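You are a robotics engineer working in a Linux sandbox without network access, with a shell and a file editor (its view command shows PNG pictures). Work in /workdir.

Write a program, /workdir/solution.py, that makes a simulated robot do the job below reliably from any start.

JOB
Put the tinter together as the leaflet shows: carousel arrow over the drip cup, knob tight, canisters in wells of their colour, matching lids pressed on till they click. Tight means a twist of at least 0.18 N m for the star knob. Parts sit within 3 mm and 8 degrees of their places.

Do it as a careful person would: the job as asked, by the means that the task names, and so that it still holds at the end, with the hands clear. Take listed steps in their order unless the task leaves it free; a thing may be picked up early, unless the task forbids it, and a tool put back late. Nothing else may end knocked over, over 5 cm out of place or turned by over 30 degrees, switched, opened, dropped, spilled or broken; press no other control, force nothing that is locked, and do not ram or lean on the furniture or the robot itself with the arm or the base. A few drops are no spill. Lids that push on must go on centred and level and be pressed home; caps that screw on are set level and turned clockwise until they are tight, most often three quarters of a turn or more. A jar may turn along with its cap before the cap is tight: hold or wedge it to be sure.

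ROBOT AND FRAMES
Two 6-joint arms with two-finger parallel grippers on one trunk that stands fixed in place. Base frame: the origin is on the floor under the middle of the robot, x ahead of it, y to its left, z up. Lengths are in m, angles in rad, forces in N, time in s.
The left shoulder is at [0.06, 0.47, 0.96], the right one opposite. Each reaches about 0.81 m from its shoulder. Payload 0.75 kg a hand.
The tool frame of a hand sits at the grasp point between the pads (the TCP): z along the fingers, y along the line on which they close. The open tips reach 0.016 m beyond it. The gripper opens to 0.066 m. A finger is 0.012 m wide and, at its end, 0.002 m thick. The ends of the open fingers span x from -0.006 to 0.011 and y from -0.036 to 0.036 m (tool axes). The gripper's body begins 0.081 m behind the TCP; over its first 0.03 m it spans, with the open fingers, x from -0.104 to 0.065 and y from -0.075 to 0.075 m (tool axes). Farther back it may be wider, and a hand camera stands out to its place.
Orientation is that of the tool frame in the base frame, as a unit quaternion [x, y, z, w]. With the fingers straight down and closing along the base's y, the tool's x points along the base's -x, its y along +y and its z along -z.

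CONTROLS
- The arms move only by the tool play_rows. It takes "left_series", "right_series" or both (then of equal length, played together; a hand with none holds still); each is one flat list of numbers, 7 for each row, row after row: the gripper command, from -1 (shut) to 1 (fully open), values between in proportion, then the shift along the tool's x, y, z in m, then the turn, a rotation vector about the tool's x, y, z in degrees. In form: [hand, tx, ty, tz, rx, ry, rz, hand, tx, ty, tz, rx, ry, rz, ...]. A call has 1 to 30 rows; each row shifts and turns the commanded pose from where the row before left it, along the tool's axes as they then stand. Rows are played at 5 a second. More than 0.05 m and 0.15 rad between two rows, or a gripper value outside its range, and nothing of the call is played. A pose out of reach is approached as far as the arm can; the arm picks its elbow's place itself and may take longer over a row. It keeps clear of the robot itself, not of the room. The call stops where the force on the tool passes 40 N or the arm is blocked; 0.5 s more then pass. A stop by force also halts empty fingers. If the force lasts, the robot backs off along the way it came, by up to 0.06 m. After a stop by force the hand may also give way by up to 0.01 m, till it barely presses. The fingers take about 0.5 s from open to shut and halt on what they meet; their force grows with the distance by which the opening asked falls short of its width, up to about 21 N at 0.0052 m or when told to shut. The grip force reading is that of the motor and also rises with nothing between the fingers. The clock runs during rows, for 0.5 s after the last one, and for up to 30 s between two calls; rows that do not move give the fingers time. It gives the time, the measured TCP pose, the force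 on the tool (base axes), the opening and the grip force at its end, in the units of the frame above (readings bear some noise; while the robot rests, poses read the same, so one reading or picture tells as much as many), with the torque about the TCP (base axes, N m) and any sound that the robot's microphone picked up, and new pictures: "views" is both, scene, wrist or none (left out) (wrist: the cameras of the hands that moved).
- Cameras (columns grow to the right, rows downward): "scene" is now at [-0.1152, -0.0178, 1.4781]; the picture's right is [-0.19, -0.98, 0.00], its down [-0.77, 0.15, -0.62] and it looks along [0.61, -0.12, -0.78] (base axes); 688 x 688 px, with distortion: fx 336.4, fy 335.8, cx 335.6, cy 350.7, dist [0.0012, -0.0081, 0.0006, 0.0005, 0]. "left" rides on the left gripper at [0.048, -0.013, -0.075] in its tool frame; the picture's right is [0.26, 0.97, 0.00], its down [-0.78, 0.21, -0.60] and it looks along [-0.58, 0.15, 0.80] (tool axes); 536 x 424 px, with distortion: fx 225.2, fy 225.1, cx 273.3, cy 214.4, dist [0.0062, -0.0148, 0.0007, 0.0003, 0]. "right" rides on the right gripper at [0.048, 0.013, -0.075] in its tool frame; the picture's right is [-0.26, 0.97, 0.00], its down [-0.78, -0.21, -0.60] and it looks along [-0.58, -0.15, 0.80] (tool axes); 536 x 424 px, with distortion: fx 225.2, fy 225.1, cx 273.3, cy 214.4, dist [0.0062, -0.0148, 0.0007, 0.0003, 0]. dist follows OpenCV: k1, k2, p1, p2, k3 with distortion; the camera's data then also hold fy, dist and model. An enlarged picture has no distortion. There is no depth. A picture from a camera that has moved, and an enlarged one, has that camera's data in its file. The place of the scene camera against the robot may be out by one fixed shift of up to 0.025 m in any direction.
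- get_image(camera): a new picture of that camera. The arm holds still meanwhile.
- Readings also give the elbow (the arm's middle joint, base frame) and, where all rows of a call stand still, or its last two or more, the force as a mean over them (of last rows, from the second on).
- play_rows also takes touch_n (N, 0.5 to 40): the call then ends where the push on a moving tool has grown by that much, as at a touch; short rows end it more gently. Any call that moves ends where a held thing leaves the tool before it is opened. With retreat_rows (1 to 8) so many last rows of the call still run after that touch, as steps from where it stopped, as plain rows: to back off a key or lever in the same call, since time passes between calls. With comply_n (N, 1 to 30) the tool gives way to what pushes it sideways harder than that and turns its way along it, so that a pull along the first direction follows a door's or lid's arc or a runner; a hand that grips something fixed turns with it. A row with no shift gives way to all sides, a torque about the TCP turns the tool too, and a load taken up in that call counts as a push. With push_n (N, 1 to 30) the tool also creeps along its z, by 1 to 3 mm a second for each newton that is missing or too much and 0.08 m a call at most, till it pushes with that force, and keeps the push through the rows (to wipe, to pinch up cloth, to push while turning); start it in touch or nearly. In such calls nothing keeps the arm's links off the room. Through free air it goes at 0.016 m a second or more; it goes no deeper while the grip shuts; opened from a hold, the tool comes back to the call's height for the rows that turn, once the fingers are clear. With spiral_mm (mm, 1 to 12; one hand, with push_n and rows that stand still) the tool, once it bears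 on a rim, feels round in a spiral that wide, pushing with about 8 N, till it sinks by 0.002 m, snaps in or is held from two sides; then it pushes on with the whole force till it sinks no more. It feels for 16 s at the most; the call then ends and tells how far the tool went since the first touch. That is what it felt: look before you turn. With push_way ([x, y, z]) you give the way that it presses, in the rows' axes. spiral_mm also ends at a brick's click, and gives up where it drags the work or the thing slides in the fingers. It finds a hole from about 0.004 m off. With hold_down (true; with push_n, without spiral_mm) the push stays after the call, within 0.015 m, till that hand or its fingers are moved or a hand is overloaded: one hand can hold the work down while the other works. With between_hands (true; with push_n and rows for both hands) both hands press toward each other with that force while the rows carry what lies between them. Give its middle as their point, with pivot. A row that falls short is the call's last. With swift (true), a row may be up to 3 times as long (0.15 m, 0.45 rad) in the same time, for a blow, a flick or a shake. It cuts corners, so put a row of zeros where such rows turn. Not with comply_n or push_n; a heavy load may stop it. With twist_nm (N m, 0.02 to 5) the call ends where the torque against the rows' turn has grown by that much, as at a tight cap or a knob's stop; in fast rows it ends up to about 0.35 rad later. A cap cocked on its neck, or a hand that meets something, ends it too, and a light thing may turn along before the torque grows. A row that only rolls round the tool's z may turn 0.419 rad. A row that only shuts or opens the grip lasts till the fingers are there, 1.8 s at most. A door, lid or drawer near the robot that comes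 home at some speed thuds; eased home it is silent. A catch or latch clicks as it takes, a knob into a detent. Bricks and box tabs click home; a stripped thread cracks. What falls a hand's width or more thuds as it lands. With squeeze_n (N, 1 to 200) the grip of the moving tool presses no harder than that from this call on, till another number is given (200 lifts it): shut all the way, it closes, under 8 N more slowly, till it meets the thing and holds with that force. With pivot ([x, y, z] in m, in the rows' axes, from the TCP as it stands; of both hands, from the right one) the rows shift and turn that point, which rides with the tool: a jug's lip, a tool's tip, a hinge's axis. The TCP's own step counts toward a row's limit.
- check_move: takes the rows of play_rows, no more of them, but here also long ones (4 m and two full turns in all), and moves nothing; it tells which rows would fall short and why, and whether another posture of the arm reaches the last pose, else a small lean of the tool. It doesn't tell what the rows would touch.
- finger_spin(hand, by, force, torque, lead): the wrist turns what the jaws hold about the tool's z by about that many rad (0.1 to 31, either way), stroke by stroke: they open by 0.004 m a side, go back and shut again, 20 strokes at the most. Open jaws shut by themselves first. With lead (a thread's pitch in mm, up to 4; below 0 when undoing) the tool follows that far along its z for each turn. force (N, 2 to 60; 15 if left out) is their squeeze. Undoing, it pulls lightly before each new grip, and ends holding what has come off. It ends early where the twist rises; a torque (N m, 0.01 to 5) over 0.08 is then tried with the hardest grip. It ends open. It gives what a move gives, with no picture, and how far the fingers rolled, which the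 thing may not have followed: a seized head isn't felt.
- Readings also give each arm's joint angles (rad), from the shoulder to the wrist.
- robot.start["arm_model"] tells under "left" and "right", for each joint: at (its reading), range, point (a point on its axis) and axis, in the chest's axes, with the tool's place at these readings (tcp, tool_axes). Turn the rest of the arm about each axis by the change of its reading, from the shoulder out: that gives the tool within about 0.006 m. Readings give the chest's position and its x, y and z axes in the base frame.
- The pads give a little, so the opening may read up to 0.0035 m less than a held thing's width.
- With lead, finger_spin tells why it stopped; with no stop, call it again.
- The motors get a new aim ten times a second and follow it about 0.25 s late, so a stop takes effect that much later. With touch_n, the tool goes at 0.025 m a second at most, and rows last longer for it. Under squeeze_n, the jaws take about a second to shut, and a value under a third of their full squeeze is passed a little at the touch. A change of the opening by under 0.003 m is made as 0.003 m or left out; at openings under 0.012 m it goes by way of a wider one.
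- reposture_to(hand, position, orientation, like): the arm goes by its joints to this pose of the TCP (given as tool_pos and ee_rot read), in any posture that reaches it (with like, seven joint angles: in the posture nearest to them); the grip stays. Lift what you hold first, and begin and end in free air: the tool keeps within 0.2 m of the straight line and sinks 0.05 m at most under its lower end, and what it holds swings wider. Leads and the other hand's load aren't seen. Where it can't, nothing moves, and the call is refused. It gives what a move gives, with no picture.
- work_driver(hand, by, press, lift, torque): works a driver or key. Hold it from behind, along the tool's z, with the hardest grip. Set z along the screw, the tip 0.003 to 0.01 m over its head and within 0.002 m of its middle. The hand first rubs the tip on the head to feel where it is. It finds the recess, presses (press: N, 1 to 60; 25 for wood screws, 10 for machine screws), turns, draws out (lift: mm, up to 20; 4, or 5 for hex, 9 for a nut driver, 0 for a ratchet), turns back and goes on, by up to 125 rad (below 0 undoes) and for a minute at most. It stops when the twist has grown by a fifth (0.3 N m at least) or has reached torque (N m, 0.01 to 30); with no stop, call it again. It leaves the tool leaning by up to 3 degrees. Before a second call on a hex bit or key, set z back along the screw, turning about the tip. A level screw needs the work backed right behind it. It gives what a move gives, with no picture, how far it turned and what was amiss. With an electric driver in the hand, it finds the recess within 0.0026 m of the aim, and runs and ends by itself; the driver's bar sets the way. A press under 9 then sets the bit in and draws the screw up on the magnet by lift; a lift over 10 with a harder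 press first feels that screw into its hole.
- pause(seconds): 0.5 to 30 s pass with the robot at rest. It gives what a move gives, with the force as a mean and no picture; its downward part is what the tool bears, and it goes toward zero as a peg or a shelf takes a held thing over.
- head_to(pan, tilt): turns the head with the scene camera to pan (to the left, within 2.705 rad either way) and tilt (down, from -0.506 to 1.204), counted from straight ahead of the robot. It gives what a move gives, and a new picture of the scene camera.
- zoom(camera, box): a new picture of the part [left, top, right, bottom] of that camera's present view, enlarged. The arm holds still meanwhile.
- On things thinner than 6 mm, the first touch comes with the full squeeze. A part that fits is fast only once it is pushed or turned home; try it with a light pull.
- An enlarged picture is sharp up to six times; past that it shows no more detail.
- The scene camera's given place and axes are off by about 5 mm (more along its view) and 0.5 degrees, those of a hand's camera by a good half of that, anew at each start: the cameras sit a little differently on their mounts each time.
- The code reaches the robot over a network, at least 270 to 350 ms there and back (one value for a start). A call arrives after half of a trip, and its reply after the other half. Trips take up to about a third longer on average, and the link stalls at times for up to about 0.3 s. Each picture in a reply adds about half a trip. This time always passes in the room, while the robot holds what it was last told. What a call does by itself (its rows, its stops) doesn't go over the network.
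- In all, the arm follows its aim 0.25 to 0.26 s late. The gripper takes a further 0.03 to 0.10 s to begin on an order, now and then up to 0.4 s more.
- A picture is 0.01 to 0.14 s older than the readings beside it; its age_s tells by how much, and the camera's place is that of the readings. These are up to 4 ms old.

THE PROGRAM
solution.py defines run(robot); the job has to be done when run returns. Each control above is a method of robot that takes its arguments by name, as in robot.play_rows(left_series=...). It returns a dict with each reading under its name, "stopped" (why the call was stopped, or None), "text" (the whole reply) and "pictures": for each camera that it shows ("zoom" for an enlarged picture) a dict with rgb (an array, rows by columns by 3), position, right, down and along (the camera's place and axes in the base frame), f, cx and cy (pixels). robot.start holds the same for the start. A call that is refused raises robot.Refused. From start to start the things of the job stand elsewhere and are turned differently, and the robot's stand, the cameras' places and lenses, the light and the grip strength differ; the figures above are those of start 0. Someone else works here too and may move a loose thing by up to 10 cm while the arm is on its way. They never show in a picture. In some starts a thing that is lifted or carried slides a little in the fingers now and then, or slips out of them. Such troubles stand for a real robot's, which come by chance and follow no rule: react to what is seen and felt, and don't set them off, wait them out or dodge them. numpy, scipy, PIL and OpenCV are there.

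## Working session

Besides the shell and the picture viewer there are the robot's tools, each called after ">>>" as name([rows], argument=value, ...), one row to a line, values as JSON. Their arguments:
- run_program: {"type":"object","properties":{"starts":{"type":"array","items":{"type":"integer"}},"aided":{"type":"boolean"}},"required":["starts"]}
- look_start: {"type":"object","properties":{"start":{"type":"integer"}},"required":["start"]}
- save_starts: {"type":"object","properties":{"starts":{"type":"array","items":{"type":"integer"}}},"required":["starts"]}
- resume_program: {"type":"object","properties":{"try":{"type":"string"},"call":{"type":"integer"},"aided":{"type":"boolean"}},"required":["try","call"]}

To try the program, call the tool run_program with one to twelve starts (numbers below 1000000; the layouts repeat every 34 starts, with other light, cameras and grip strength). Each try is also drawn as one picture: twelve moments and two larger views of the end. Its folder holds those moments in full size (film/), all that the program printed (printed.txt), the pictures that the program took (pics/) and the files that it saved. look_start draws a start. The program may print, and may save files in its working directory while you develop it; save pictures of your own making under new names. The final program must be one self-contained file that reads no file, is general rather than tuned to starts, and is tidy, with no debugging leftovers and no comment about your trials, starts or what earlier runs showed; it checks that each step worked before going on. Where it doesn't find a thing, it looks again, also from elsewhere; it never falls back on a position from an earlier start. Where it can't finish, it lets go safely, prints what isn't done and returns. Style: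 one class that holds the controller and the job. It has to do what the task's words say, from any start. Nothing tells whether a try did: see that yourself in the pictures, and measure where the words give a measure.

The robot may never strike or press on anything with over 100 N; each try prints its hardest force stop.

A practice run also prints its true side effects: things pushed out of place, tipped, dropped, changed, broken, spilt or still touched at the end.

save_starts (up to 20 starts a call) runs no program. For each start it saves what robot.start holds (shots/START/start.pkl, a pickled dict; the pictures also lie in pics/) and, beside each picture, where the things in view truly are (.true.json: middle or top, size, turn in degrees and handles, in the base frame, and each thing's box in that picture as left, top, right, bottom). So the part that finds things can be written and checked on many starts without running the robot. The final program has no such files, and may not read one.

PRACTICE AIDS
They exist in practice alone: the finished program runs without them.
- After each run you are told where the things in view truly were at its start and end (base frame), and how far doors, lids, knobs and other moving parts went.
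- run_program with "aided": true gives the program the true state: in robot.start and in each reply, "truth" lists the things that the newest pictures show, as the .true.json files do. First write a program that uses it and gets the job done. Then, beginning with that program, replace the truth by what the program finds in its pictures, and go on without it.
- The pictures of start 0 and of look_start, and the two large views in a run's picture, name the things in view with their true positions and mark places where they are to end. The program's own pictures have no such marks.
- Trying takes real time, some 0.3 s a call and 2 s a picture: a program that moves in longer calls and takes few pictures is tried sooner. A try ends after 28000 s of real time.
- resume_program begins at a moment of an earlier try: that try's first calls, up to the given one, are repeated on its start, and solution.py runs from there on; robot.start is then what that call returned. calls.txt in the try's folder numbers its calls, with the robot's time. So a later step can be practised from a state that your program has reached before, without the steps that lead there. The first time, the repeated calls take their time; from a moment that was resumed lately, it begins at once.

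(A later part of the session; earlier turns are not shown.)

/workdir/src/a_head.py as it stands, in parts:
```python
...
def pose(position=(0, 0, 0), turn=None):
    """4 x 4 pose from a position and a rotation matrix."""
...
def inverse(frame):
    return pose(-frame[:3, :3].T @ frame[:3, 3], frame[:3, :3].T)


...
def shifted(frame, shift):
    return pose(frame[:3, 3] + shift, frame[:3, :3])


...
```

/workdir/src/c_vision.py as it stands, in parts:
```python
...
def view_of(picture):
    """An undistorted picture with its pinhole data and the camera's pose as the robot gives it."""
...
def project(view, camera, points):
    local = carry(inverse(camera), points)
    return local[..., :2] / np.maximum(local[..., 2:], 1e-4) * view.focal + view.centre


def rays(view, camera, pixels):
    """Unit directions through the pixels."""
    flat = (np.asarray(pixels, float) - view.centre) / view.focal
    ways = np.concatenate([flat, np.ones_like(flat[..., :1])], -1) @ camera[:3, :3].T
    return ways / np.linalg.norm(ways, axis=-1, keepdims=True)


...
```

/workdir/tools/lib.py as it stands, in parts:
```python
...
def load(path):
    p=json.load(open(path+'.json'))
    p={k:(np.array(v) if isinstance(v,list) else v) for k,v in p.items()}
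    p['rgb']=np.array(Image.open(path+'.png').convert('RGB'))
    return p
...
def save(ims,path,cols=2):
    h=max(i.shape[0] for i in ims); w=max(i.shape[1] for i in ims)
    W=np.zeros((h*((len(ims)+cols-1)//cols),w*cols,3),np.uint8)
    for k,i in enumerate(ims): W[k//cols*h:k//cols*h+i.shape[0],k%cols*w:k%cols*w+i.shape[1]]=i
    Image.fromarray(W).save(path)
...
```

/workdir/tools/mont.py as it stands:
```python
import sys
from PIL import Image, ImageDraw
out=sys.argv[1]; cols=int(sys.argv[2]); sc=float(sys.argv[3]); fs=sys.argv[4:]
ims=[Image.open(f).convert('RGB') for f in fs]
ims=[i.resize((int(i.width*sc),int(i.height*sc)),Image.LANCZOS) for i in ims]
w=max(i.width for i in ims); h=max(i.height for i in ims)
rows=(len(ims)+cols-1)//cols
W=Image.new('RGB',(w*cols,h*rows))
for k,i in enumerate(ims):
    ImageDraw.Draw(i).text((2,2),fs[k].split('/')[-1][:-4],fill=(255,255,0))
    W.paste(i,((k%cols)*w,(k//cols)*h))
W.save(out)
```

>>> run_program(starts=[6,40], aided=true)

```text
start 6: the program ran to its end; ended at 95 s after 83 calls; force stops 0; side effects: none; picture: runs/006_start6/film.png
truly, at the start (base frame, m): drip cup middle [0.384, 0.401, 0.756], turned -87.0 degrees; tinter carousel middle [0.514, 0.229, 0.757], turned -99.0 degrees; brass spacer middle [0.483, 0.394, 0.744], turned -111.0 degrees; red tint canister middle [0.335, -0.243, 0.777], turned 6.0 degrees; tint stirrer middle [0.604, -0.14, 0.794], turned -36.0 degrees; pump plunger middle [0.721, -0.228, 0.799], turned -103.0 degrees; yellow tint canister middle [0.358, -0.086, 0.777], turned -8.0 degrees; tint stirrer middle [0.605, -0.255, 0.794], turned 4.0 degrees; pump plunger middle [0.709, -0.277, 0.799], turned -103.0 degrees; blue tint canister middle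 [0.444, -0.335, 0.777], turned 34.0 degrees; tint stirrer middle [0.607, -0.317, 0.794], turned 3.0 degrees; pump plunger middle [0.698, -0.325, 0.799], turned -103.0 degrees; green tint canister middle [0.447, -0.176, 0.777], turned 11.0 degrees; tint stirrer middle [0.621, -0.391, 0.794], turned -18.0 degrees; pump plunger middle [0.686, -0.374, 0.799], turned -103.0 degrees; star knob middle [0.635, 0.445, 0.754], turned -92.0 degrees
truly, at the end (base frame, m): drip cup middle [0.384, 0.401, 0.756], turned -87.0 degrees; tinter carousel middle [0.514, 0.229, 0.757], turned -99.0 degrees; brass spacer middle [0.483, 0.394, 0.744], turned -111.0 degrees; red tint canister middle [0.335, -0.243, 0.777], turned 6.0 degrees; tint stirrer middle [0.604, -0.14, 0.794], turned -36.0 degrees; pump plunger middle [0.721, -0.228, 0.799], turned -103.0 degrees; yellow tint canister middle [0.358, -0.086, 0.777], turned -8.0 degrees; tint stirrer middle [0.605, -0.255, 0.794], turned 4.0 degrees; pump plunger middle [0.709, -0.277, 0.799], turned -103.0 degrees; blue tint canister middle [0.444, -0.335, 0.777], turned 34.0 degrees; tint stirrer middle [0.607, -0.317, 0.794], turned 3.0 degrees; pump plunger middle [0.698, -0.325, 0.799], turned -103.0 degrees; green tint canister middle [0.447, -0.176, 0.777], turned 11.0 degrees; tint stirrer middle [0.621, -0.391, 0.794], turned -18.0 degrees; pump plunger middle [0.686, -0.374, 0.799], turned -103.0 degrees; star knob middle [0.635, 0.445, 0.754], turned -92.0 degrees
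-0.0062  0.0062] None
30 30.8 right [0.5, -0.2, 1.0] 60 40 [ 0.      0.0021 -0.0157] [0.4001 0.2115 1.6569 0.5875 0.7743 2.1725] [ 0.0049  0.0295  0.0031  0.0005 -0.0063 -0.0085] None
31 32.5 right [0.53, -0.01, 0.93] 75 45 [-0.0049 -0.0038 -0.0155] [0.6414 0.753  1.0433 0.6592 0.7963 2.1365] [ 0.0006  0.004   0.0297 -0.0052 -0.0043 -0.0005] None
34 36.5 right [0.53, -0.01, 0.93] 15 45 [-0.0002 -0.0041 -0.0192] [ 0.9037  0.7452  1.0576  2.4925 -0.7759  0.9826] [-0.0027  0.0228  0.0124 -0.0015  0.0029  0.0074] None
37 41.0 right [0.45, -0.01, 0.89] 70 30 [-0.0044 -0.0005 -0.0228] [0.7998 0.646  1.2677 0.2999 0.7659 2.5516] [ 0.0052  0.036   0.0033  0.0021 -0.0019 -0.0056] None
40 44.4 right [0.46, -0.08, 0.9] 30 70 [-0.0001 -0.0029 -0.0182] [ 0.8951  0.472   1.9827  0.6379 -0.61    2.728 ] [-0.0051  0.029  -0.0017  0.0031  0.011  -0.012 ] None
43 48.6 right [0.3, -0.5, 1.1] 30 35 [ 0.0012  0.0004 -0.0025] [-0.5545 -0.6462  2.1234  0.5411  1.376   2.0352] [ 0.0065  0.0042  0.0046 -0.0031 -0.006   0.0088] None
44 52.5 left [0.514, 0.229, 0.84] 0 30 [ 0.      0.0026 -0.0039] [ 0.5973  0.484   1.752   2.5584 -0.5359  1.0483] [-0.0043  0.005   0.004  -0.0054  0.0049 -0.0043] None
refused left [0.514, 0.229, 0.83] -60 35 [0.3431 0.507  1.7937 0.861  0.5115 1.7409] it found no way there; nothing moved
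47 56.2 left [0.44, 0.27, 0.86] -60 55 [-0.0027 -0.0011 -0.011 ] [0.1929 0.2997 2.2856 1.8151 0.6901 0.6758] [ 0.0081  0.0253  0.0004  0.0069 -0.0081 -0.0018] None
50 59.4 left [0.483, 0.394, 0.81] 20 25 [-0.006   0.0041 -0.0066] [ 0.2958  0.3693  2.0625  2.492  -0.4334  1.2019] [-0.0048  0.0057  0.0145  0.      0.0004 -0.0059] None
53 62.0 left [0.635, 0.445, 0.82] 25 30 [-0.0082 -0.0008 -0.0109] [ 0.1376  0.6871  1.4522  2.6474 -0.6093  0.9265] [ 0.0034  0.0059  0.0228 -0.0084  0.0023  0.0125] None
56 66.2 left [0.54, 0.445, 0.84] 15 60 [-0.0035  0.0027 -0.0137] [ 0.219   0.4419  2.2197  0.727  -0.6468  2.7794] [-0.004   0.0271  0.0003  0.001   0.0028 -0.0024] None
59 70.0 left [0.384, 0.401, 0.84] 30 25 [-0.001   0.003  -0.0064] [ 0.4168  0.0871  2.3729  2.4065 -0.5341  1.5542] [-0.0048  0.0209 -0.0029 -0.0045 -0.0019  0.0048] None
62 72.3 left [0.4, 0.33, 0.82] 10 30 [-0.0061  0.0057 -0.0045] [ 0.5768  0.2083  2.3387  2.0617 -0.3974  1.7256] [-0.0028  0.0007  0.0153  0.0083 -0.0036 -0.0096] None
73 84.7 right [0.35, -0.5, 0.85] 30 30 [-0.0003 -0.0009 -0.0003] [-0.3738 -0.0671  2.5682  0.9706  0.4934  1.405 ] [-0.0052  0.0021 -0.0022 -0.0126  0.0056  0.012 ] None

start 40: the program ran to its end; ended at 107 s after 85 calls; force stops 0; side effects: none; picture: runs/006_start40/film.png
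truly, at the start (base frame, m): drip cup middle [0.384, 0.401, 0.756], turned -87.0 degrees; tinter carousel middle [0.514, 0.229, 0.757], turned -99.0 degrees; brass spacer middle [0.483, 0.394, 0.744], turned -111.0 degrees; red tint canister middle [0.335, -0.243, 0.777], turned 6.0 degrees; tint stirrer middle [0.604, -0.14, 0.794], turned -36.0 degrees; pump plunger middle [0.721, -0.228, 0.799], turned -103.0 degrees; yellow tint canister middle [0.358, -0.086, 0.777], turned -8.0 degrees; tint stirrer middle [0.605, -0.255, 0.794], turned 4.0 degrees; pump plunger middle [0.709, -0.277, 0.799], turned -103.0 degrees; blue tint canister middle [0.444, -0.335, 0.777], turned 34.0 degrees; tint stirrer middle [0.607, -0.317, 0.794], turned 3.0 degrees; pump plunger middle [0.698, -0.325, 0.799], turned -103.0 degrees; green tint canister middle [0.447, -0.176, 0.777], turned 11.0 degrees; tint stirrer middle [0.621, -0.391, 0.794], turned -18.0 degrees; pump plunger middle [0.686, -0.374, 0.799], turned -103.0 degrees; star knob middle [0.635, 0.445, 0.754], turned -92.0 degrees
truly, at the end (base frame, m): drip cup middle [0.384, 0.401, 0.756], turned -87.0 degrees; tinter carousel middle [0.422, 0.254, 0.757], turned -99.0 degrees; brass spacer middle [0.483, 0.394, 0.744], turned -111.0 degrees; red tint canister middle [0.335, -0.243, 0.777], turned 6.0 degrees; tint stirrer middle [0.604, -0.14, 0.794], turned -36.0 degrees; pump plunger middle [0.721, -0.228, 0.799], turned -103.0 degrees; yellow tint canister middle [0.358, -0.086, 0.777], turned -8.0 degrees; tint stirrer middle [0.605, -0.255, 0.794], turned 4.0 degrees; pump plunger middle [0.709, -0.277, 0.799], turned -103.0 degrees; blue tint canister middle [0.444, -0.335, 0.777], turned 34.0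 degrees; tint stirrer middle [0.607, -0.317, 0.794], turned 3.0 degrees; pump plunger middle [0.698, -0.325, 0.799], turned -103.0 degrees; green tint canister middle [0.447, -0.176, 0.777], turned 11.0 degrees; tint stirrer middle [0.621, -0.391, 0.794], turned -18.0 degrees; pump plunger middle [0.686, -0.374, 0.799], turned -103.0 degrees; star knob middle [0.635, 0.445, 0.754], turned -92.0 degrees
.2, 1.0] 60 40 [-0.0003  0.0021 -0.0154] [0.4    0.2118 1.6564 0.5874 0.7746 2.1726] [ 0.005   0.0292  0.0016 -0.0014 -0.0036 -0.0046] None
31 35.9 right [0.53, -0.01, 0.93] 75 45 [-0.0037 -0.0034 -0.0145] [0.6413 0.7531 1.0431 0.6591 0.7965 2.1365] [ 0.0007  0.0079  0.0199 -0.0061  0.0015  0.0035] None
34 40.2 right [0.53, -0.01, 0.93] 15 45 [ 0.0003 -0.0033 -0.0173] [ 0.9035  0.7453  1.0575  2.4926 -0.7758  0.9824] [-0.0045  0.0207  0.0085 -0.0006  0.0048  0.0056] None
37 44.9 right [0.45, -0.01, 0.89] 70 30 [-0.0041 -0.0013 -0.0229] [0.7997 0.6461 1.2675 0.2999 0.766  2.5514] [ 0.0033  0.0349  0.0045  0.0041 -0.003  -0.0054] None
40 48.7 right [0.46, -0.08, 0.9] 30 70 [ 0.0003 -0.003  -0.0188] [ 0.8949  0.472   1.9825  0.6378 -0.6097  2.728 ] [-0.0049  0.034  -0.0015 -0.0008  0.0037 -0.004 ] None
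43 53.4 right [0.3, -0.5, 1.1] 30 35 [ 0.0014  0.0003 -0.0022] [-0.5542 -0.6457  2.1228  0.541   1.3759  2.0355] [ 0.0042  0.0107 -0.0008 -0.002   0.0011  0.0045] None
44 57.4 left [0.514, 0.229, 0.84] 0 30 [ 0.0002  0.0021 -0.0041] [ 0.5972  0.4834  1.7518  2.5591 -0.5365  1.0475] [-0.0042  0.0066  0.0042 -0.0091  0.0075  0.0035] None
47 61.7 left [0.514, 0.229, 0.83] -60 35 [-0.0081 -0.0004 -0.0091] [0.3429 0.5064 1.7935 0.8601 0.5121 1.7419] [ 0.0061  0.0066  0.0215  0.0129 -0.0061 -0.0139] None
50 64.9 left [0.44, 0.27, 0.86] -60 55 [-0.0027 -0.0006 -0.0106] [0.1927 0.2989 2.2855 1.8138 0.69   0.6772] [ 0.0043  0.0261 -0.0065 -0.0158 -0.006   0.0118] None
53 68.5 left [0.483, 0.394, 0.81] 20 25 [-0.0061  0.0041 -0.0061] [ 0.2958  0.3686  2.0623  2.4931 -0.4341  1.2006] [-0.0048  0.0064  0.0147  0.0009  0.0011 -0.0046] None
56 71.5 left [0.635, 0.445, 0.82] 25 30 [-0.0077 -0.0004 -0.0114] [ 0.1376  0.6867  1.4518  2.6478 -0.6099  0.9259] [ 0.0034  0.0093  0.0162  0.0012 -0.0031  0.0011] None
59 75.9 left [0.54, 0.445, 0.84] 15 60 [-0.0035  0.0028 -0.0138] [ 0.219   0.4411  2.2198  0.7277 -0.6462  2.7785] [-0.003   0.0279 -0.0018  0.0123  0.0042 -0.0105] None
62 80.0 left [0.384, 0.401, 0.84] 30 25 [-0.0016  0.0021 -0.0063] [ 0.4168  0.0862  2.3726  2.4078 -0.5349  1.5527] [-0.0018  0.0218 -0.0026 -0.0008 -0.0041  0.0063] None
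65 82.7 left [0.4, 0.33, 0.82] 10 30 [-0.0058  0.0058 -0.0049] [ 0.5767  0.2074  2.3386  2.0638 -0.3978  1.7233] [-0.0047  0.0016  0.0174 -0.0008 -0.0022  0.0077] None
76 96.1 right [0.35, -0.5, 0.85] 30 30 [-0.0003 -0.0005 -0.0003] [-0.3737 -0.067   2.5676  0.9699  0.4936  1.4059] [-0.0053  0.001  -0.0006  0.0021  0.0024 -0.0009] None
```

```bash
cd /workdir; tail -n +2 runs/006_start6/printed.txt | head -16 | cut -c1-230; P=runs/006_start6/pics; python3 tools/mont.py pics/a.png 4 0.95 $(ls $P/*_zoom.png | tail -16); du -sh runs/006*
```

```text
       [-1.8151,  1.2217],
       [ 0.0349,  3.1067],
       [-3.0543,  3.0543],
       [-1.8326,  2.1991],
       [-3.0543,  3.0543]])), 'right': namespace(shoulder=array([ 0.06  , -0.4701,  0.9602]), sense=np.float64(1.0), upper=np.float64(0.30582249753737867), crook=np.float64(0.19615961081100808), fore=np.float64(0.29995142940149494
       [-1.8151,  1.2217],
       [ 0.0349,  3.1067],
       [-3.0543,  3.0543],
       [-1.8326,  2.1991],
       [-3.0543,  3.0543]]))}
2 2.5 left [0.3, 0.62, 1.1] 180 0 [ 0.0034 -0.0001 -0.0053] [-0.5589 -0.2449  1.7023  0.      1.6842 -0.5589] [ 0.0089  0.0179  0.0007 -0.003  -0.0022  0.0069] None
3 5.1 right [0.3, -0.65, 1.1] 180 0 [ 0.0026 -0.0008 -0.006 ] [-0.6432 -0.19    1.6481  0.      1.6835 -0.6432] [ 0.0042  0.019  -0.0001 -0.002  -0.0015  0.0022] None
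13 12.8 right [0.45, -0.25, 0.97] 60 35 [-0.0003 -0.0019 -0.0033] [0.3485 0.0681 1.9208 0.5742 0.7467 2.0956] [-0.0045  0.0069 -0.0008 -0.0022  0.0093 -0.0136] None
15 14.6 right [0.42, -0.17, 0.87] 65 35 [-0.0009 -0.0013 -0.0027] [0.5621 0.2878 2.0007 0.803  0.4465 1.9046] [-0.0031  0.0052 -0.0007 -0.005   0.0095  0.0034] None
18 17.4 right [0.4, -0.3, 0.87] 70 55 [-0.0021  0.0008 -0.0083] [0.0575 0.2273 2.3562 1.5324 0.8525 0.7023] [ 0.0035  0.0227 -0.0052 -0.0144 -0.0045  0.0117] None
21 20.8 right [0.53, -0.25, 0.87] 0 35 [-0.0048 -0.0055 -0.0097] [ 0.5544  0.4162  1.7851  2.4625 -0.5016  1.0853] [-0.0044  0.0048  0.0229 -0.0085  0.0076  0.0057] None
66M	runs/006_start40
65M	runs/006_start6
```

View /workdir/pics/a.png

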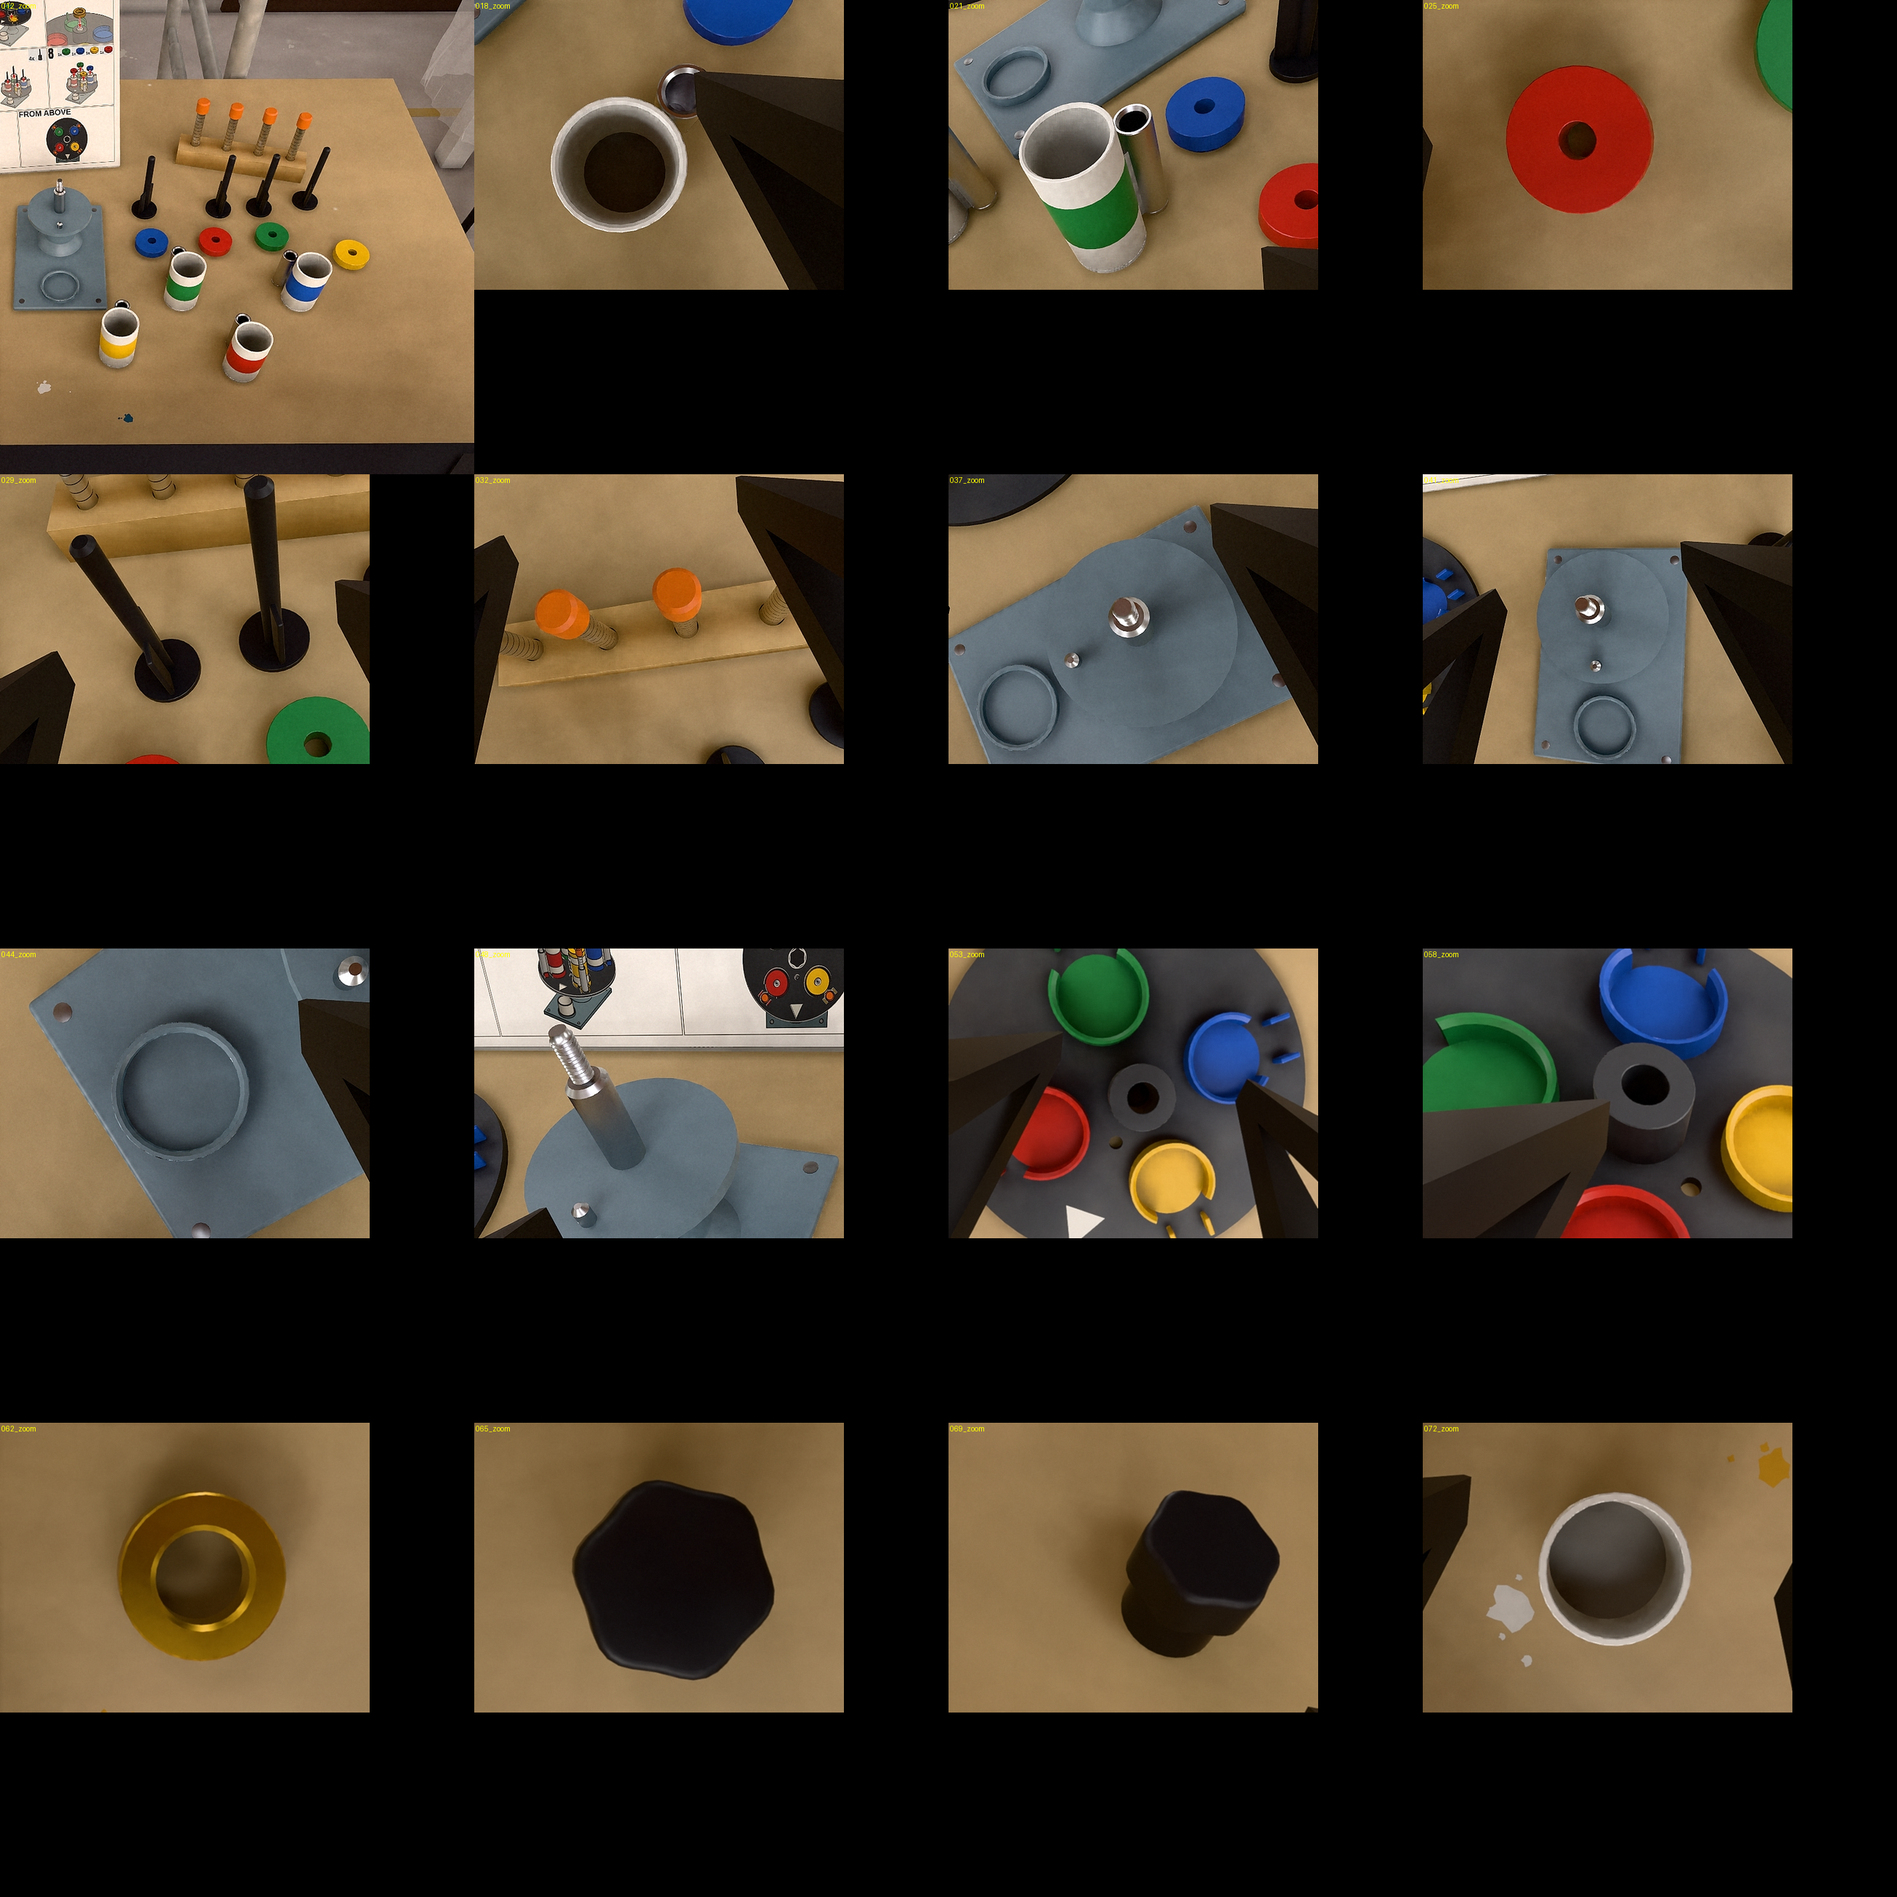

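```bash
cd /workdir; df -h . | tail -1; cat > /tmp/t.py <<'EOF'
import sys; sys.path.insert(0,'tools')
from lib import *
L=pickle.load(open('runs/006_start6/log.pkl','rb'))
ims=[]
for i,(tag,r) in enumerate(L):
    if tag[0]=='g' and tag[1] in (1,-0.2) :
        r2=L[i+1][1]; h=L[i+1][0][1]; print(i+1,h,tag,r[h+'_gripper_width'])
        v=view_of(r2['pictures'][h]); im=(255*(v.rgb/255)**0.6).astype(np.uint8)
        im=cv2.resize(im,None,fx=1.8,fy=1.8,interpolation=cv2.INTER_CUBIC)
        T=pose(r[h+'_tool_pos'],Rotation.from_quat(r[h+'_ee_rot']).as_matrix()); M=inverse(T)@v.given; print(M[:3].T)
        w=r[h+'_gripper_width']/2
        for s in (1,-1):
            for P in ((-0.006,s*w,0.016),(0.006,s*w,0.016),(0,s*w,0)):
                cv2.circle(im,tuple(((project(v,M,np.array(P))+0.5)*1.8-0.5).astype(int)),2,(255,0,0),-1)
        for x in range(0,536,50):
            for y in range(100,424,50): cv2.circle(im,(int(x*1.8),int(y*1.8)),1,(0,255,255),-1)
        ims.append(im)
    if tag[0]=='g': print(tag,r['left_gripper_width'],r['right_gripper_width'])
save(ims,'pics/a.png')
EOF
python3 /tmp/t.py
```

```text
/dev/vda        252G  1.7G   80G   3% /
63 left ('g', 1) 0.0661
[[ 0.2548  0.967  -0.0002]
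 [-0.7764  0.2044 -0.5962]
 [-0.5765  0.152   0.8028]
 [ 0.0481 -0.0127 -0.0745]]
('g', 1) 0.0661 0.0661
('g', 0.4) 0.046 0.0661
67 left ('g', -0.2) 0.0258
[[ 0.256   0.9667 -0.001 ]
 [-0.7762  0.2049 -0.5962]
 [-0.5761  0.1534  0.8028]
 [ 0.0483 -0.0125 -0.0746]]
('g', -0.2) 0.0258 0.0661
('g', -0.7) 0.0099 0.0661
('g', -1) 0.0 0.0661
74 right ('g', 1) 0.0661
[[-0.2574  0.9663 -0.0015]
 [-0.7755 -0.2074 -0.5963]
 [-0.5765 -0.1523  0.8028]
 [ 0.0478  0.0122 -0.0733]]
('g', 1) 0.0 0.0661
('g', 0.4) 0.0 0.046
78 right ('g', -0.2) 0.0258
[[-0.2576  0.9662 -0.0003]
 [-0.7768 -0.2073 -0.5947]
 [-0.5747 -0.153   0.804 ]
 [ 0.0476  0.0122 -0.0734]]
('g', -0.2) 0.0 0.0258
('g', -0.7) 0.0 0.0099
('g', -1) 0.0 0.0
```

View /workdir/pics/a.png

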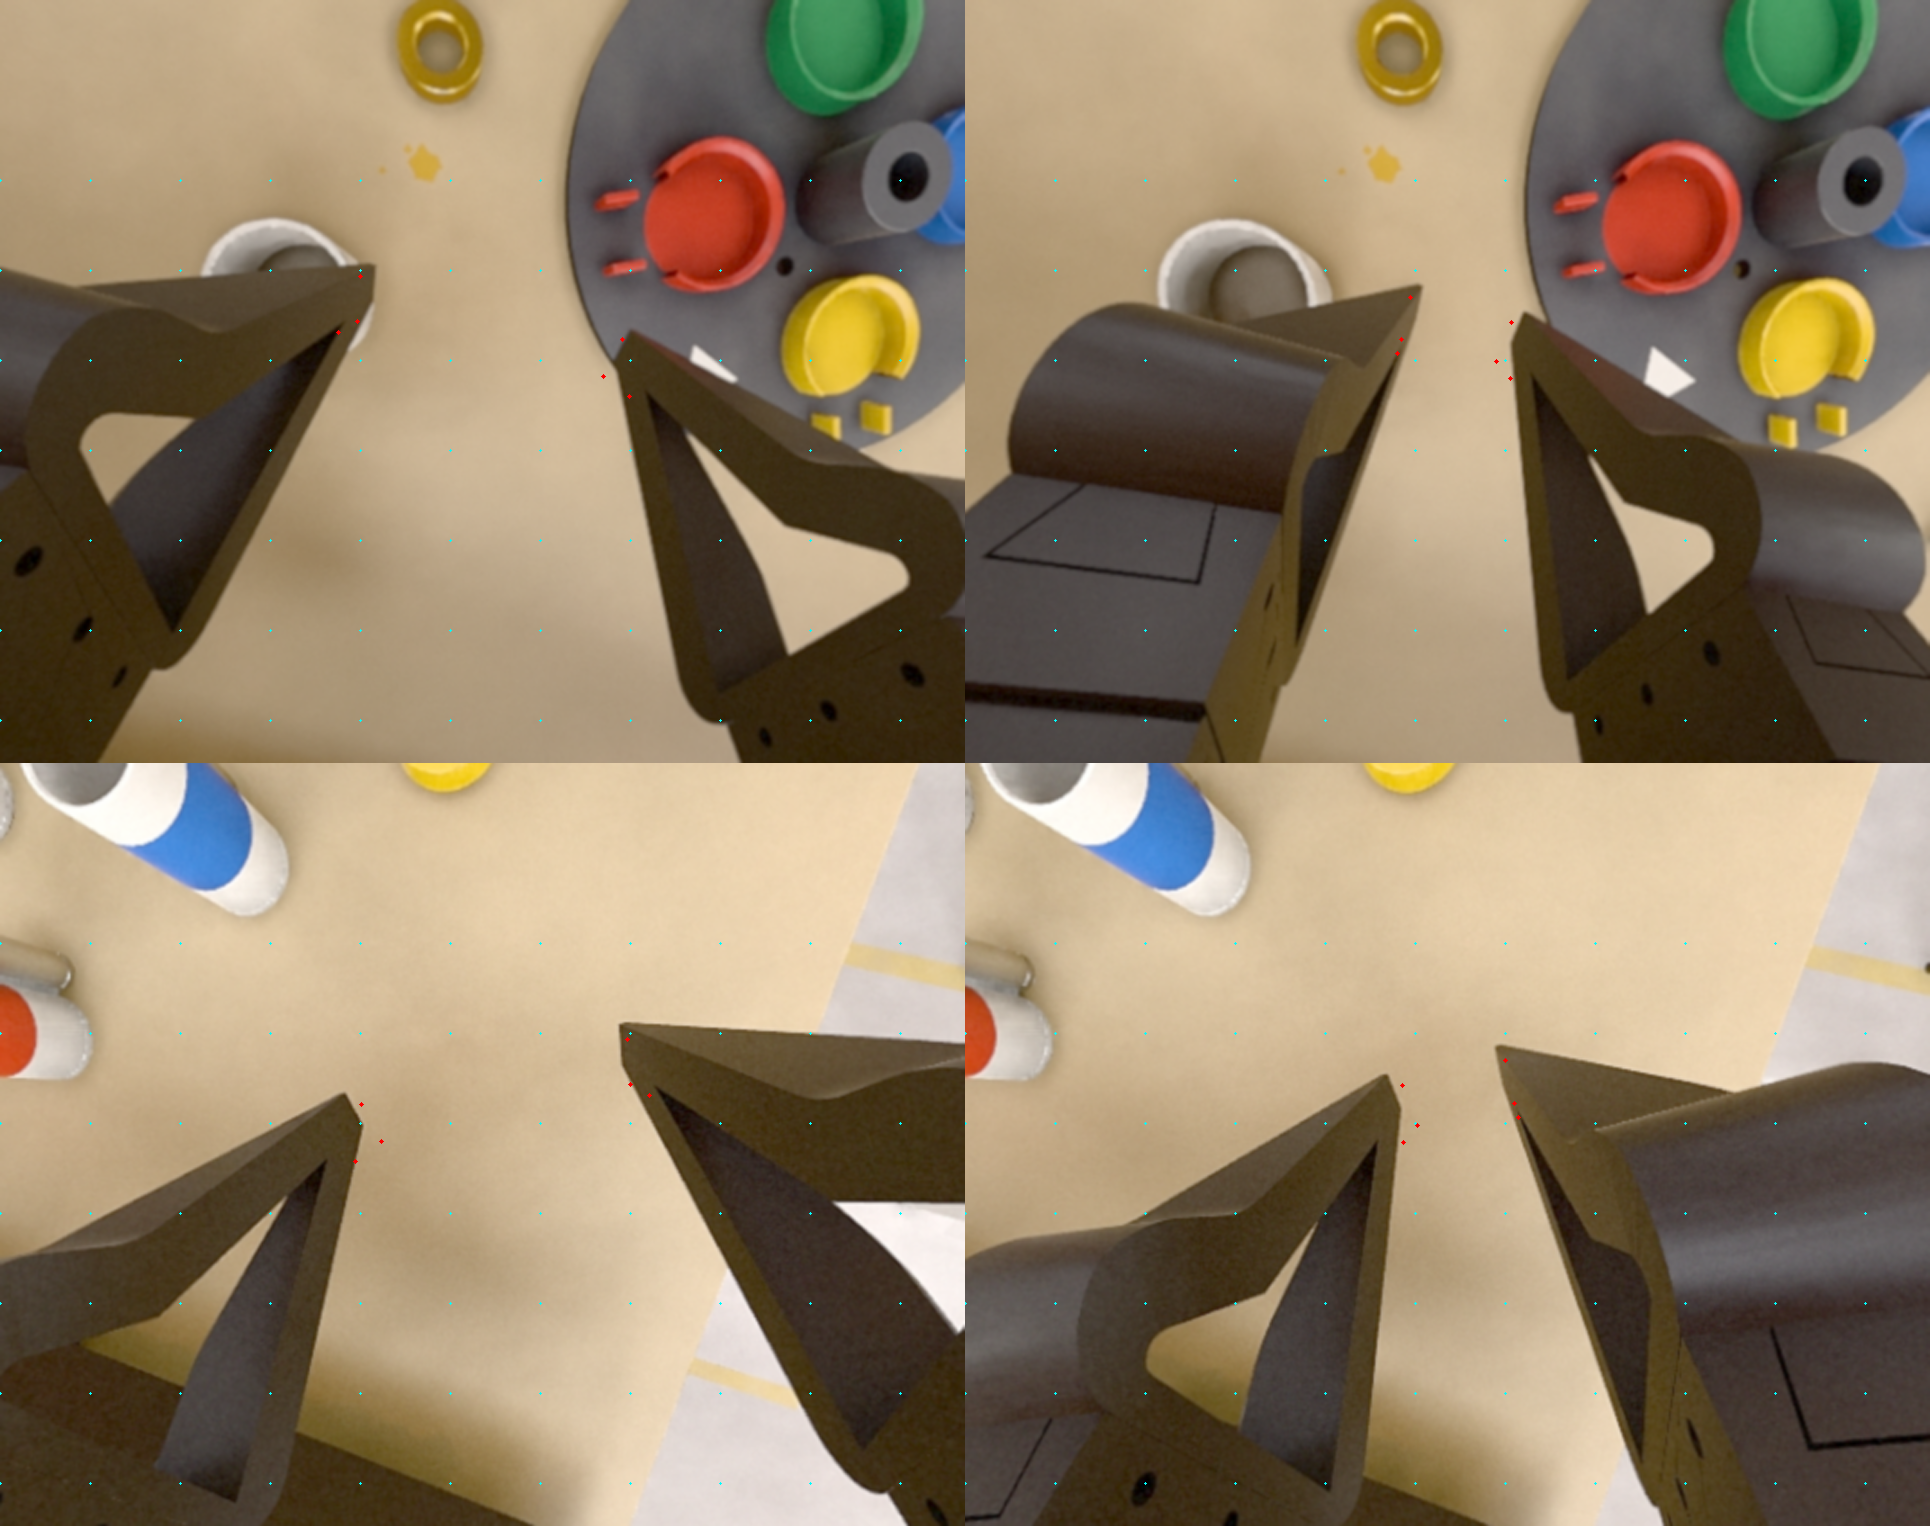

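```bash
cd /workdir; cat > /tmp/t.py <<'EOF'
import sys; sys.path.insert(0,'tools')
from lib import *
from scipy.optimize import least_squares
L=pickle.load(open('runs/006_start6/log.pkl','rb'))
I={'A':(63,'left',0.0661,(0,0)),'B':(67,'left',0.0258,(965,0)),'C':(74,'right',0.0661,(0,763)),'D':(78,'right',0.0258,(965,763))}
V={};M={}
for k,(i,h,w,o) in I.items():
    r=L[i-1][1]; V[k]=view_of(L[i][1]['pictures'][h]); T=pose(r[h+'_tool_pos'],Rotation.from_quat(r[h+'_ee_rot']).as_matrix()); M[k]=inverse(T)@V[k].given
def px(k,p): return (np.array(p)-I[k][3]+0.5)/1.8-0.5
O={'top':{'A':((375,265),(631,330)),'B':((1421,286),(1524,312)),'C':((345,1093),(620,1023)),'D':((1387,1075),(1496,1046))},
'bot':{'A':((373,297),(617,362)),'B':((1418,317),(1512,344)),'C':((363,1125),(622,1064)),'D':((1401,1108),(1503,1083))},
'cc':{'A':((215,330),(808,462)),'B':((1368,366),(1652,434)),'C':((135,1242),(825,1100)),'D':((1240,1214),(1572,1143))},
'hole':{'A':((340,327),(648,391)),'B':((1400,350),(1533,372)),'C':((326,1160),(655,1087)),'D':((1379,1139),(1520,1122))},
'holeb':{'A':((175,632),(720,694)),'B':((1298,648),(1567,680)),'C':((238,1502),(865,1450)),'D':((1330,1490),(1642,1462))}}
N=list(O)
def cam(k,x): return shifted(M[k],x[:3] if k in 'AB' else x[3:6])
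def f(x):
    out=[x[:6]*300]
    for j,n in enumerate(N):
        P=x[6+3*j:9+3*j]
        for k,ps in O[n].items():
            for s,p in zip((-1,1),ps):
                out.append(project(V[k],cam(k,x),np.array([P[0],s*(I[k][2]/2+P[1]),P[2]]))-px(k,p))
    return np.concatenate(out)
s=least_squares(f,np.r_[np.zeros(6),np.tile([0,0,-0.01],len(N))],loss='soft_l1'); x=s.x
print(x.reshape(-1,3)*1000,np.abs(s.fun).max())
def bp(k,p,s,dy=0.0):
    c=cam(k,x); d=rays(V[k],c,px(k,p)); t=(s*(I[k][2]/2+dy)-c[1,3])/d[1]; return (c[:3,3]+t*d)[[0,2]]*1000
print('inner outline')
for p in ((1524,312),(1512,344),(1541,685),(1560,712),(1575,714),(1583,762),(1652,434),(1700,437),(1745,470),(1760,520),(1750,590),(1835,762)): print(p,bp('B',p,1,x[7]))
def tri(k1,p1,s1,k2,p2,s2):
    g=lambda P:np.r_[project(V[k1],cam(k1,x),np.array([P[0],s1*(I[k1][2]/2+P[1]),P[2]]))-px(k1,p1),project(V[k2],cam(k2,x),np.array([P[0],s2*(I[k2][2]/2+P[1]),P[2]]))-px(k2,p2)]
    r=least_squares(g,[0.02,0.01,-0.04]); print(r.x*1000,r.fun.round(1))
tri('B',(1015,470),-1,'B',(1910,608),1); tri('B',(1120,303),-1,'B',(1850,453),1); tri('B',(1009,430),-1,'B',(1926,560),1)
def plane(k,p,q,s):
    c=cam(k,x); n=np.cross(rays(V[k],c,px(k,p)),rays(V[k],c,px(k,q))); n/=np.linalg.norm(n); o=c[:3,3]-[0,s*I[k][2]/2,0]; return n*[1,s,1],n@o
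Ps=[plane('A',(375,265),(75,286),-1),plane('A',(631,330),(890,465),1),plane('B',(1421,286),(1250,318),-1),plane('B',(1524,312),(1735,438),1),plane('C',(345,1093),(35,1253),-1),plane('C',(620,1023),(964,1043),1),plane('D',(1387,1075),(1135,1222),-1),plane('D',(1496,1046),(1735,1092),1)]
A=np.array([p[0] for p in Ps]); b=np.array([p[1] for p in Ps])
for z in (0.016,0,-0.02,-0.04):
    r=np.linalg.lstsq(A[:,:2],b-A[:,2]*z,rcond=None)[0]; print('outer edge',z,r*1000,((A[:,:2]@r+A[:,2]*z-b)*1000).round(1))
ims=[]
for i,(tag,r) in enumerate(L):
    if tag[0]=='g' and tag[1] in (-0.7,-1):
        h=L[i+1][0][1]; ims.append(L[i+1][1]['pictures'][h]['rgb'])
save(ims,'pics/a.png')
EOF
python3 /tmp/t.py
```

```text
[[  1.2937  -2.4585  -2.6522]
 [ -1.2937   1.7482   2.6522]
 [  9.0339   0.3769  17.5535]
 [  0.2566  -0.1627  16.161 ]
 [ 20.0374   6.2405 -37.2359]
 [  2.4394   2.2655  -0.8015]
 [-16.3394   7.2347 -54.1947]] 6.431085122846724
inner outline
(1524, 312) [ 9.3619 16.3918]
(1512, 344) [ 0.0489 15.769 ]
(1541, 685) [-11.7468 -56.9195]
(1560, 712) [ -7.3142 -61.0419]
(1575, 714) [ -3.5596 -62.1759]
(1583, 762) [ -3.7895 -66.291 ]
(1652, 434) [ 25.6357 -45.0592]
(1700, 437) [ 30.2146 -50.1549]
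(1745, 470) [ 31.8239 -55.522 ]
(1760, 520) [ 30.3908 -59.1315]
(1750, 590) [ 26.4725 -62.3948]
(1835, 762) [ 25.5975 -71.5968]
[ 20.8818  26.2686 -58.0647] [-0.1  0.3  0.1 -0.5]
[ 26.5855  27.6384 -42.8388] [ 0.4 -2.  -0.6  2.6]
[ 23.5831  27.2357 -55.9954] [ 0.9 -5.6 -1.4  8. ]
outer edge 0.016 [9.043  1.9569] [-0.1 -0.3  0.1 -0.  -0.2  0.3  0.1 -0. ]
outer edge 0 [12.275   9.3684] [-0.1 -0.2 -0.  -0.1 -0.2  0.2  0.1 -0.1]
outer edge -0.02 [16.3149 18.6327] [-0.1 -0.1 -0.2 -0.1 -0.2  0.1  0.1 -0.2]
outer edge -0.04 [20.3548 27.8971] [-0.1 -0.1 -0.4 -0.2 -0.2 -0.1  0.1 -0.3]
```

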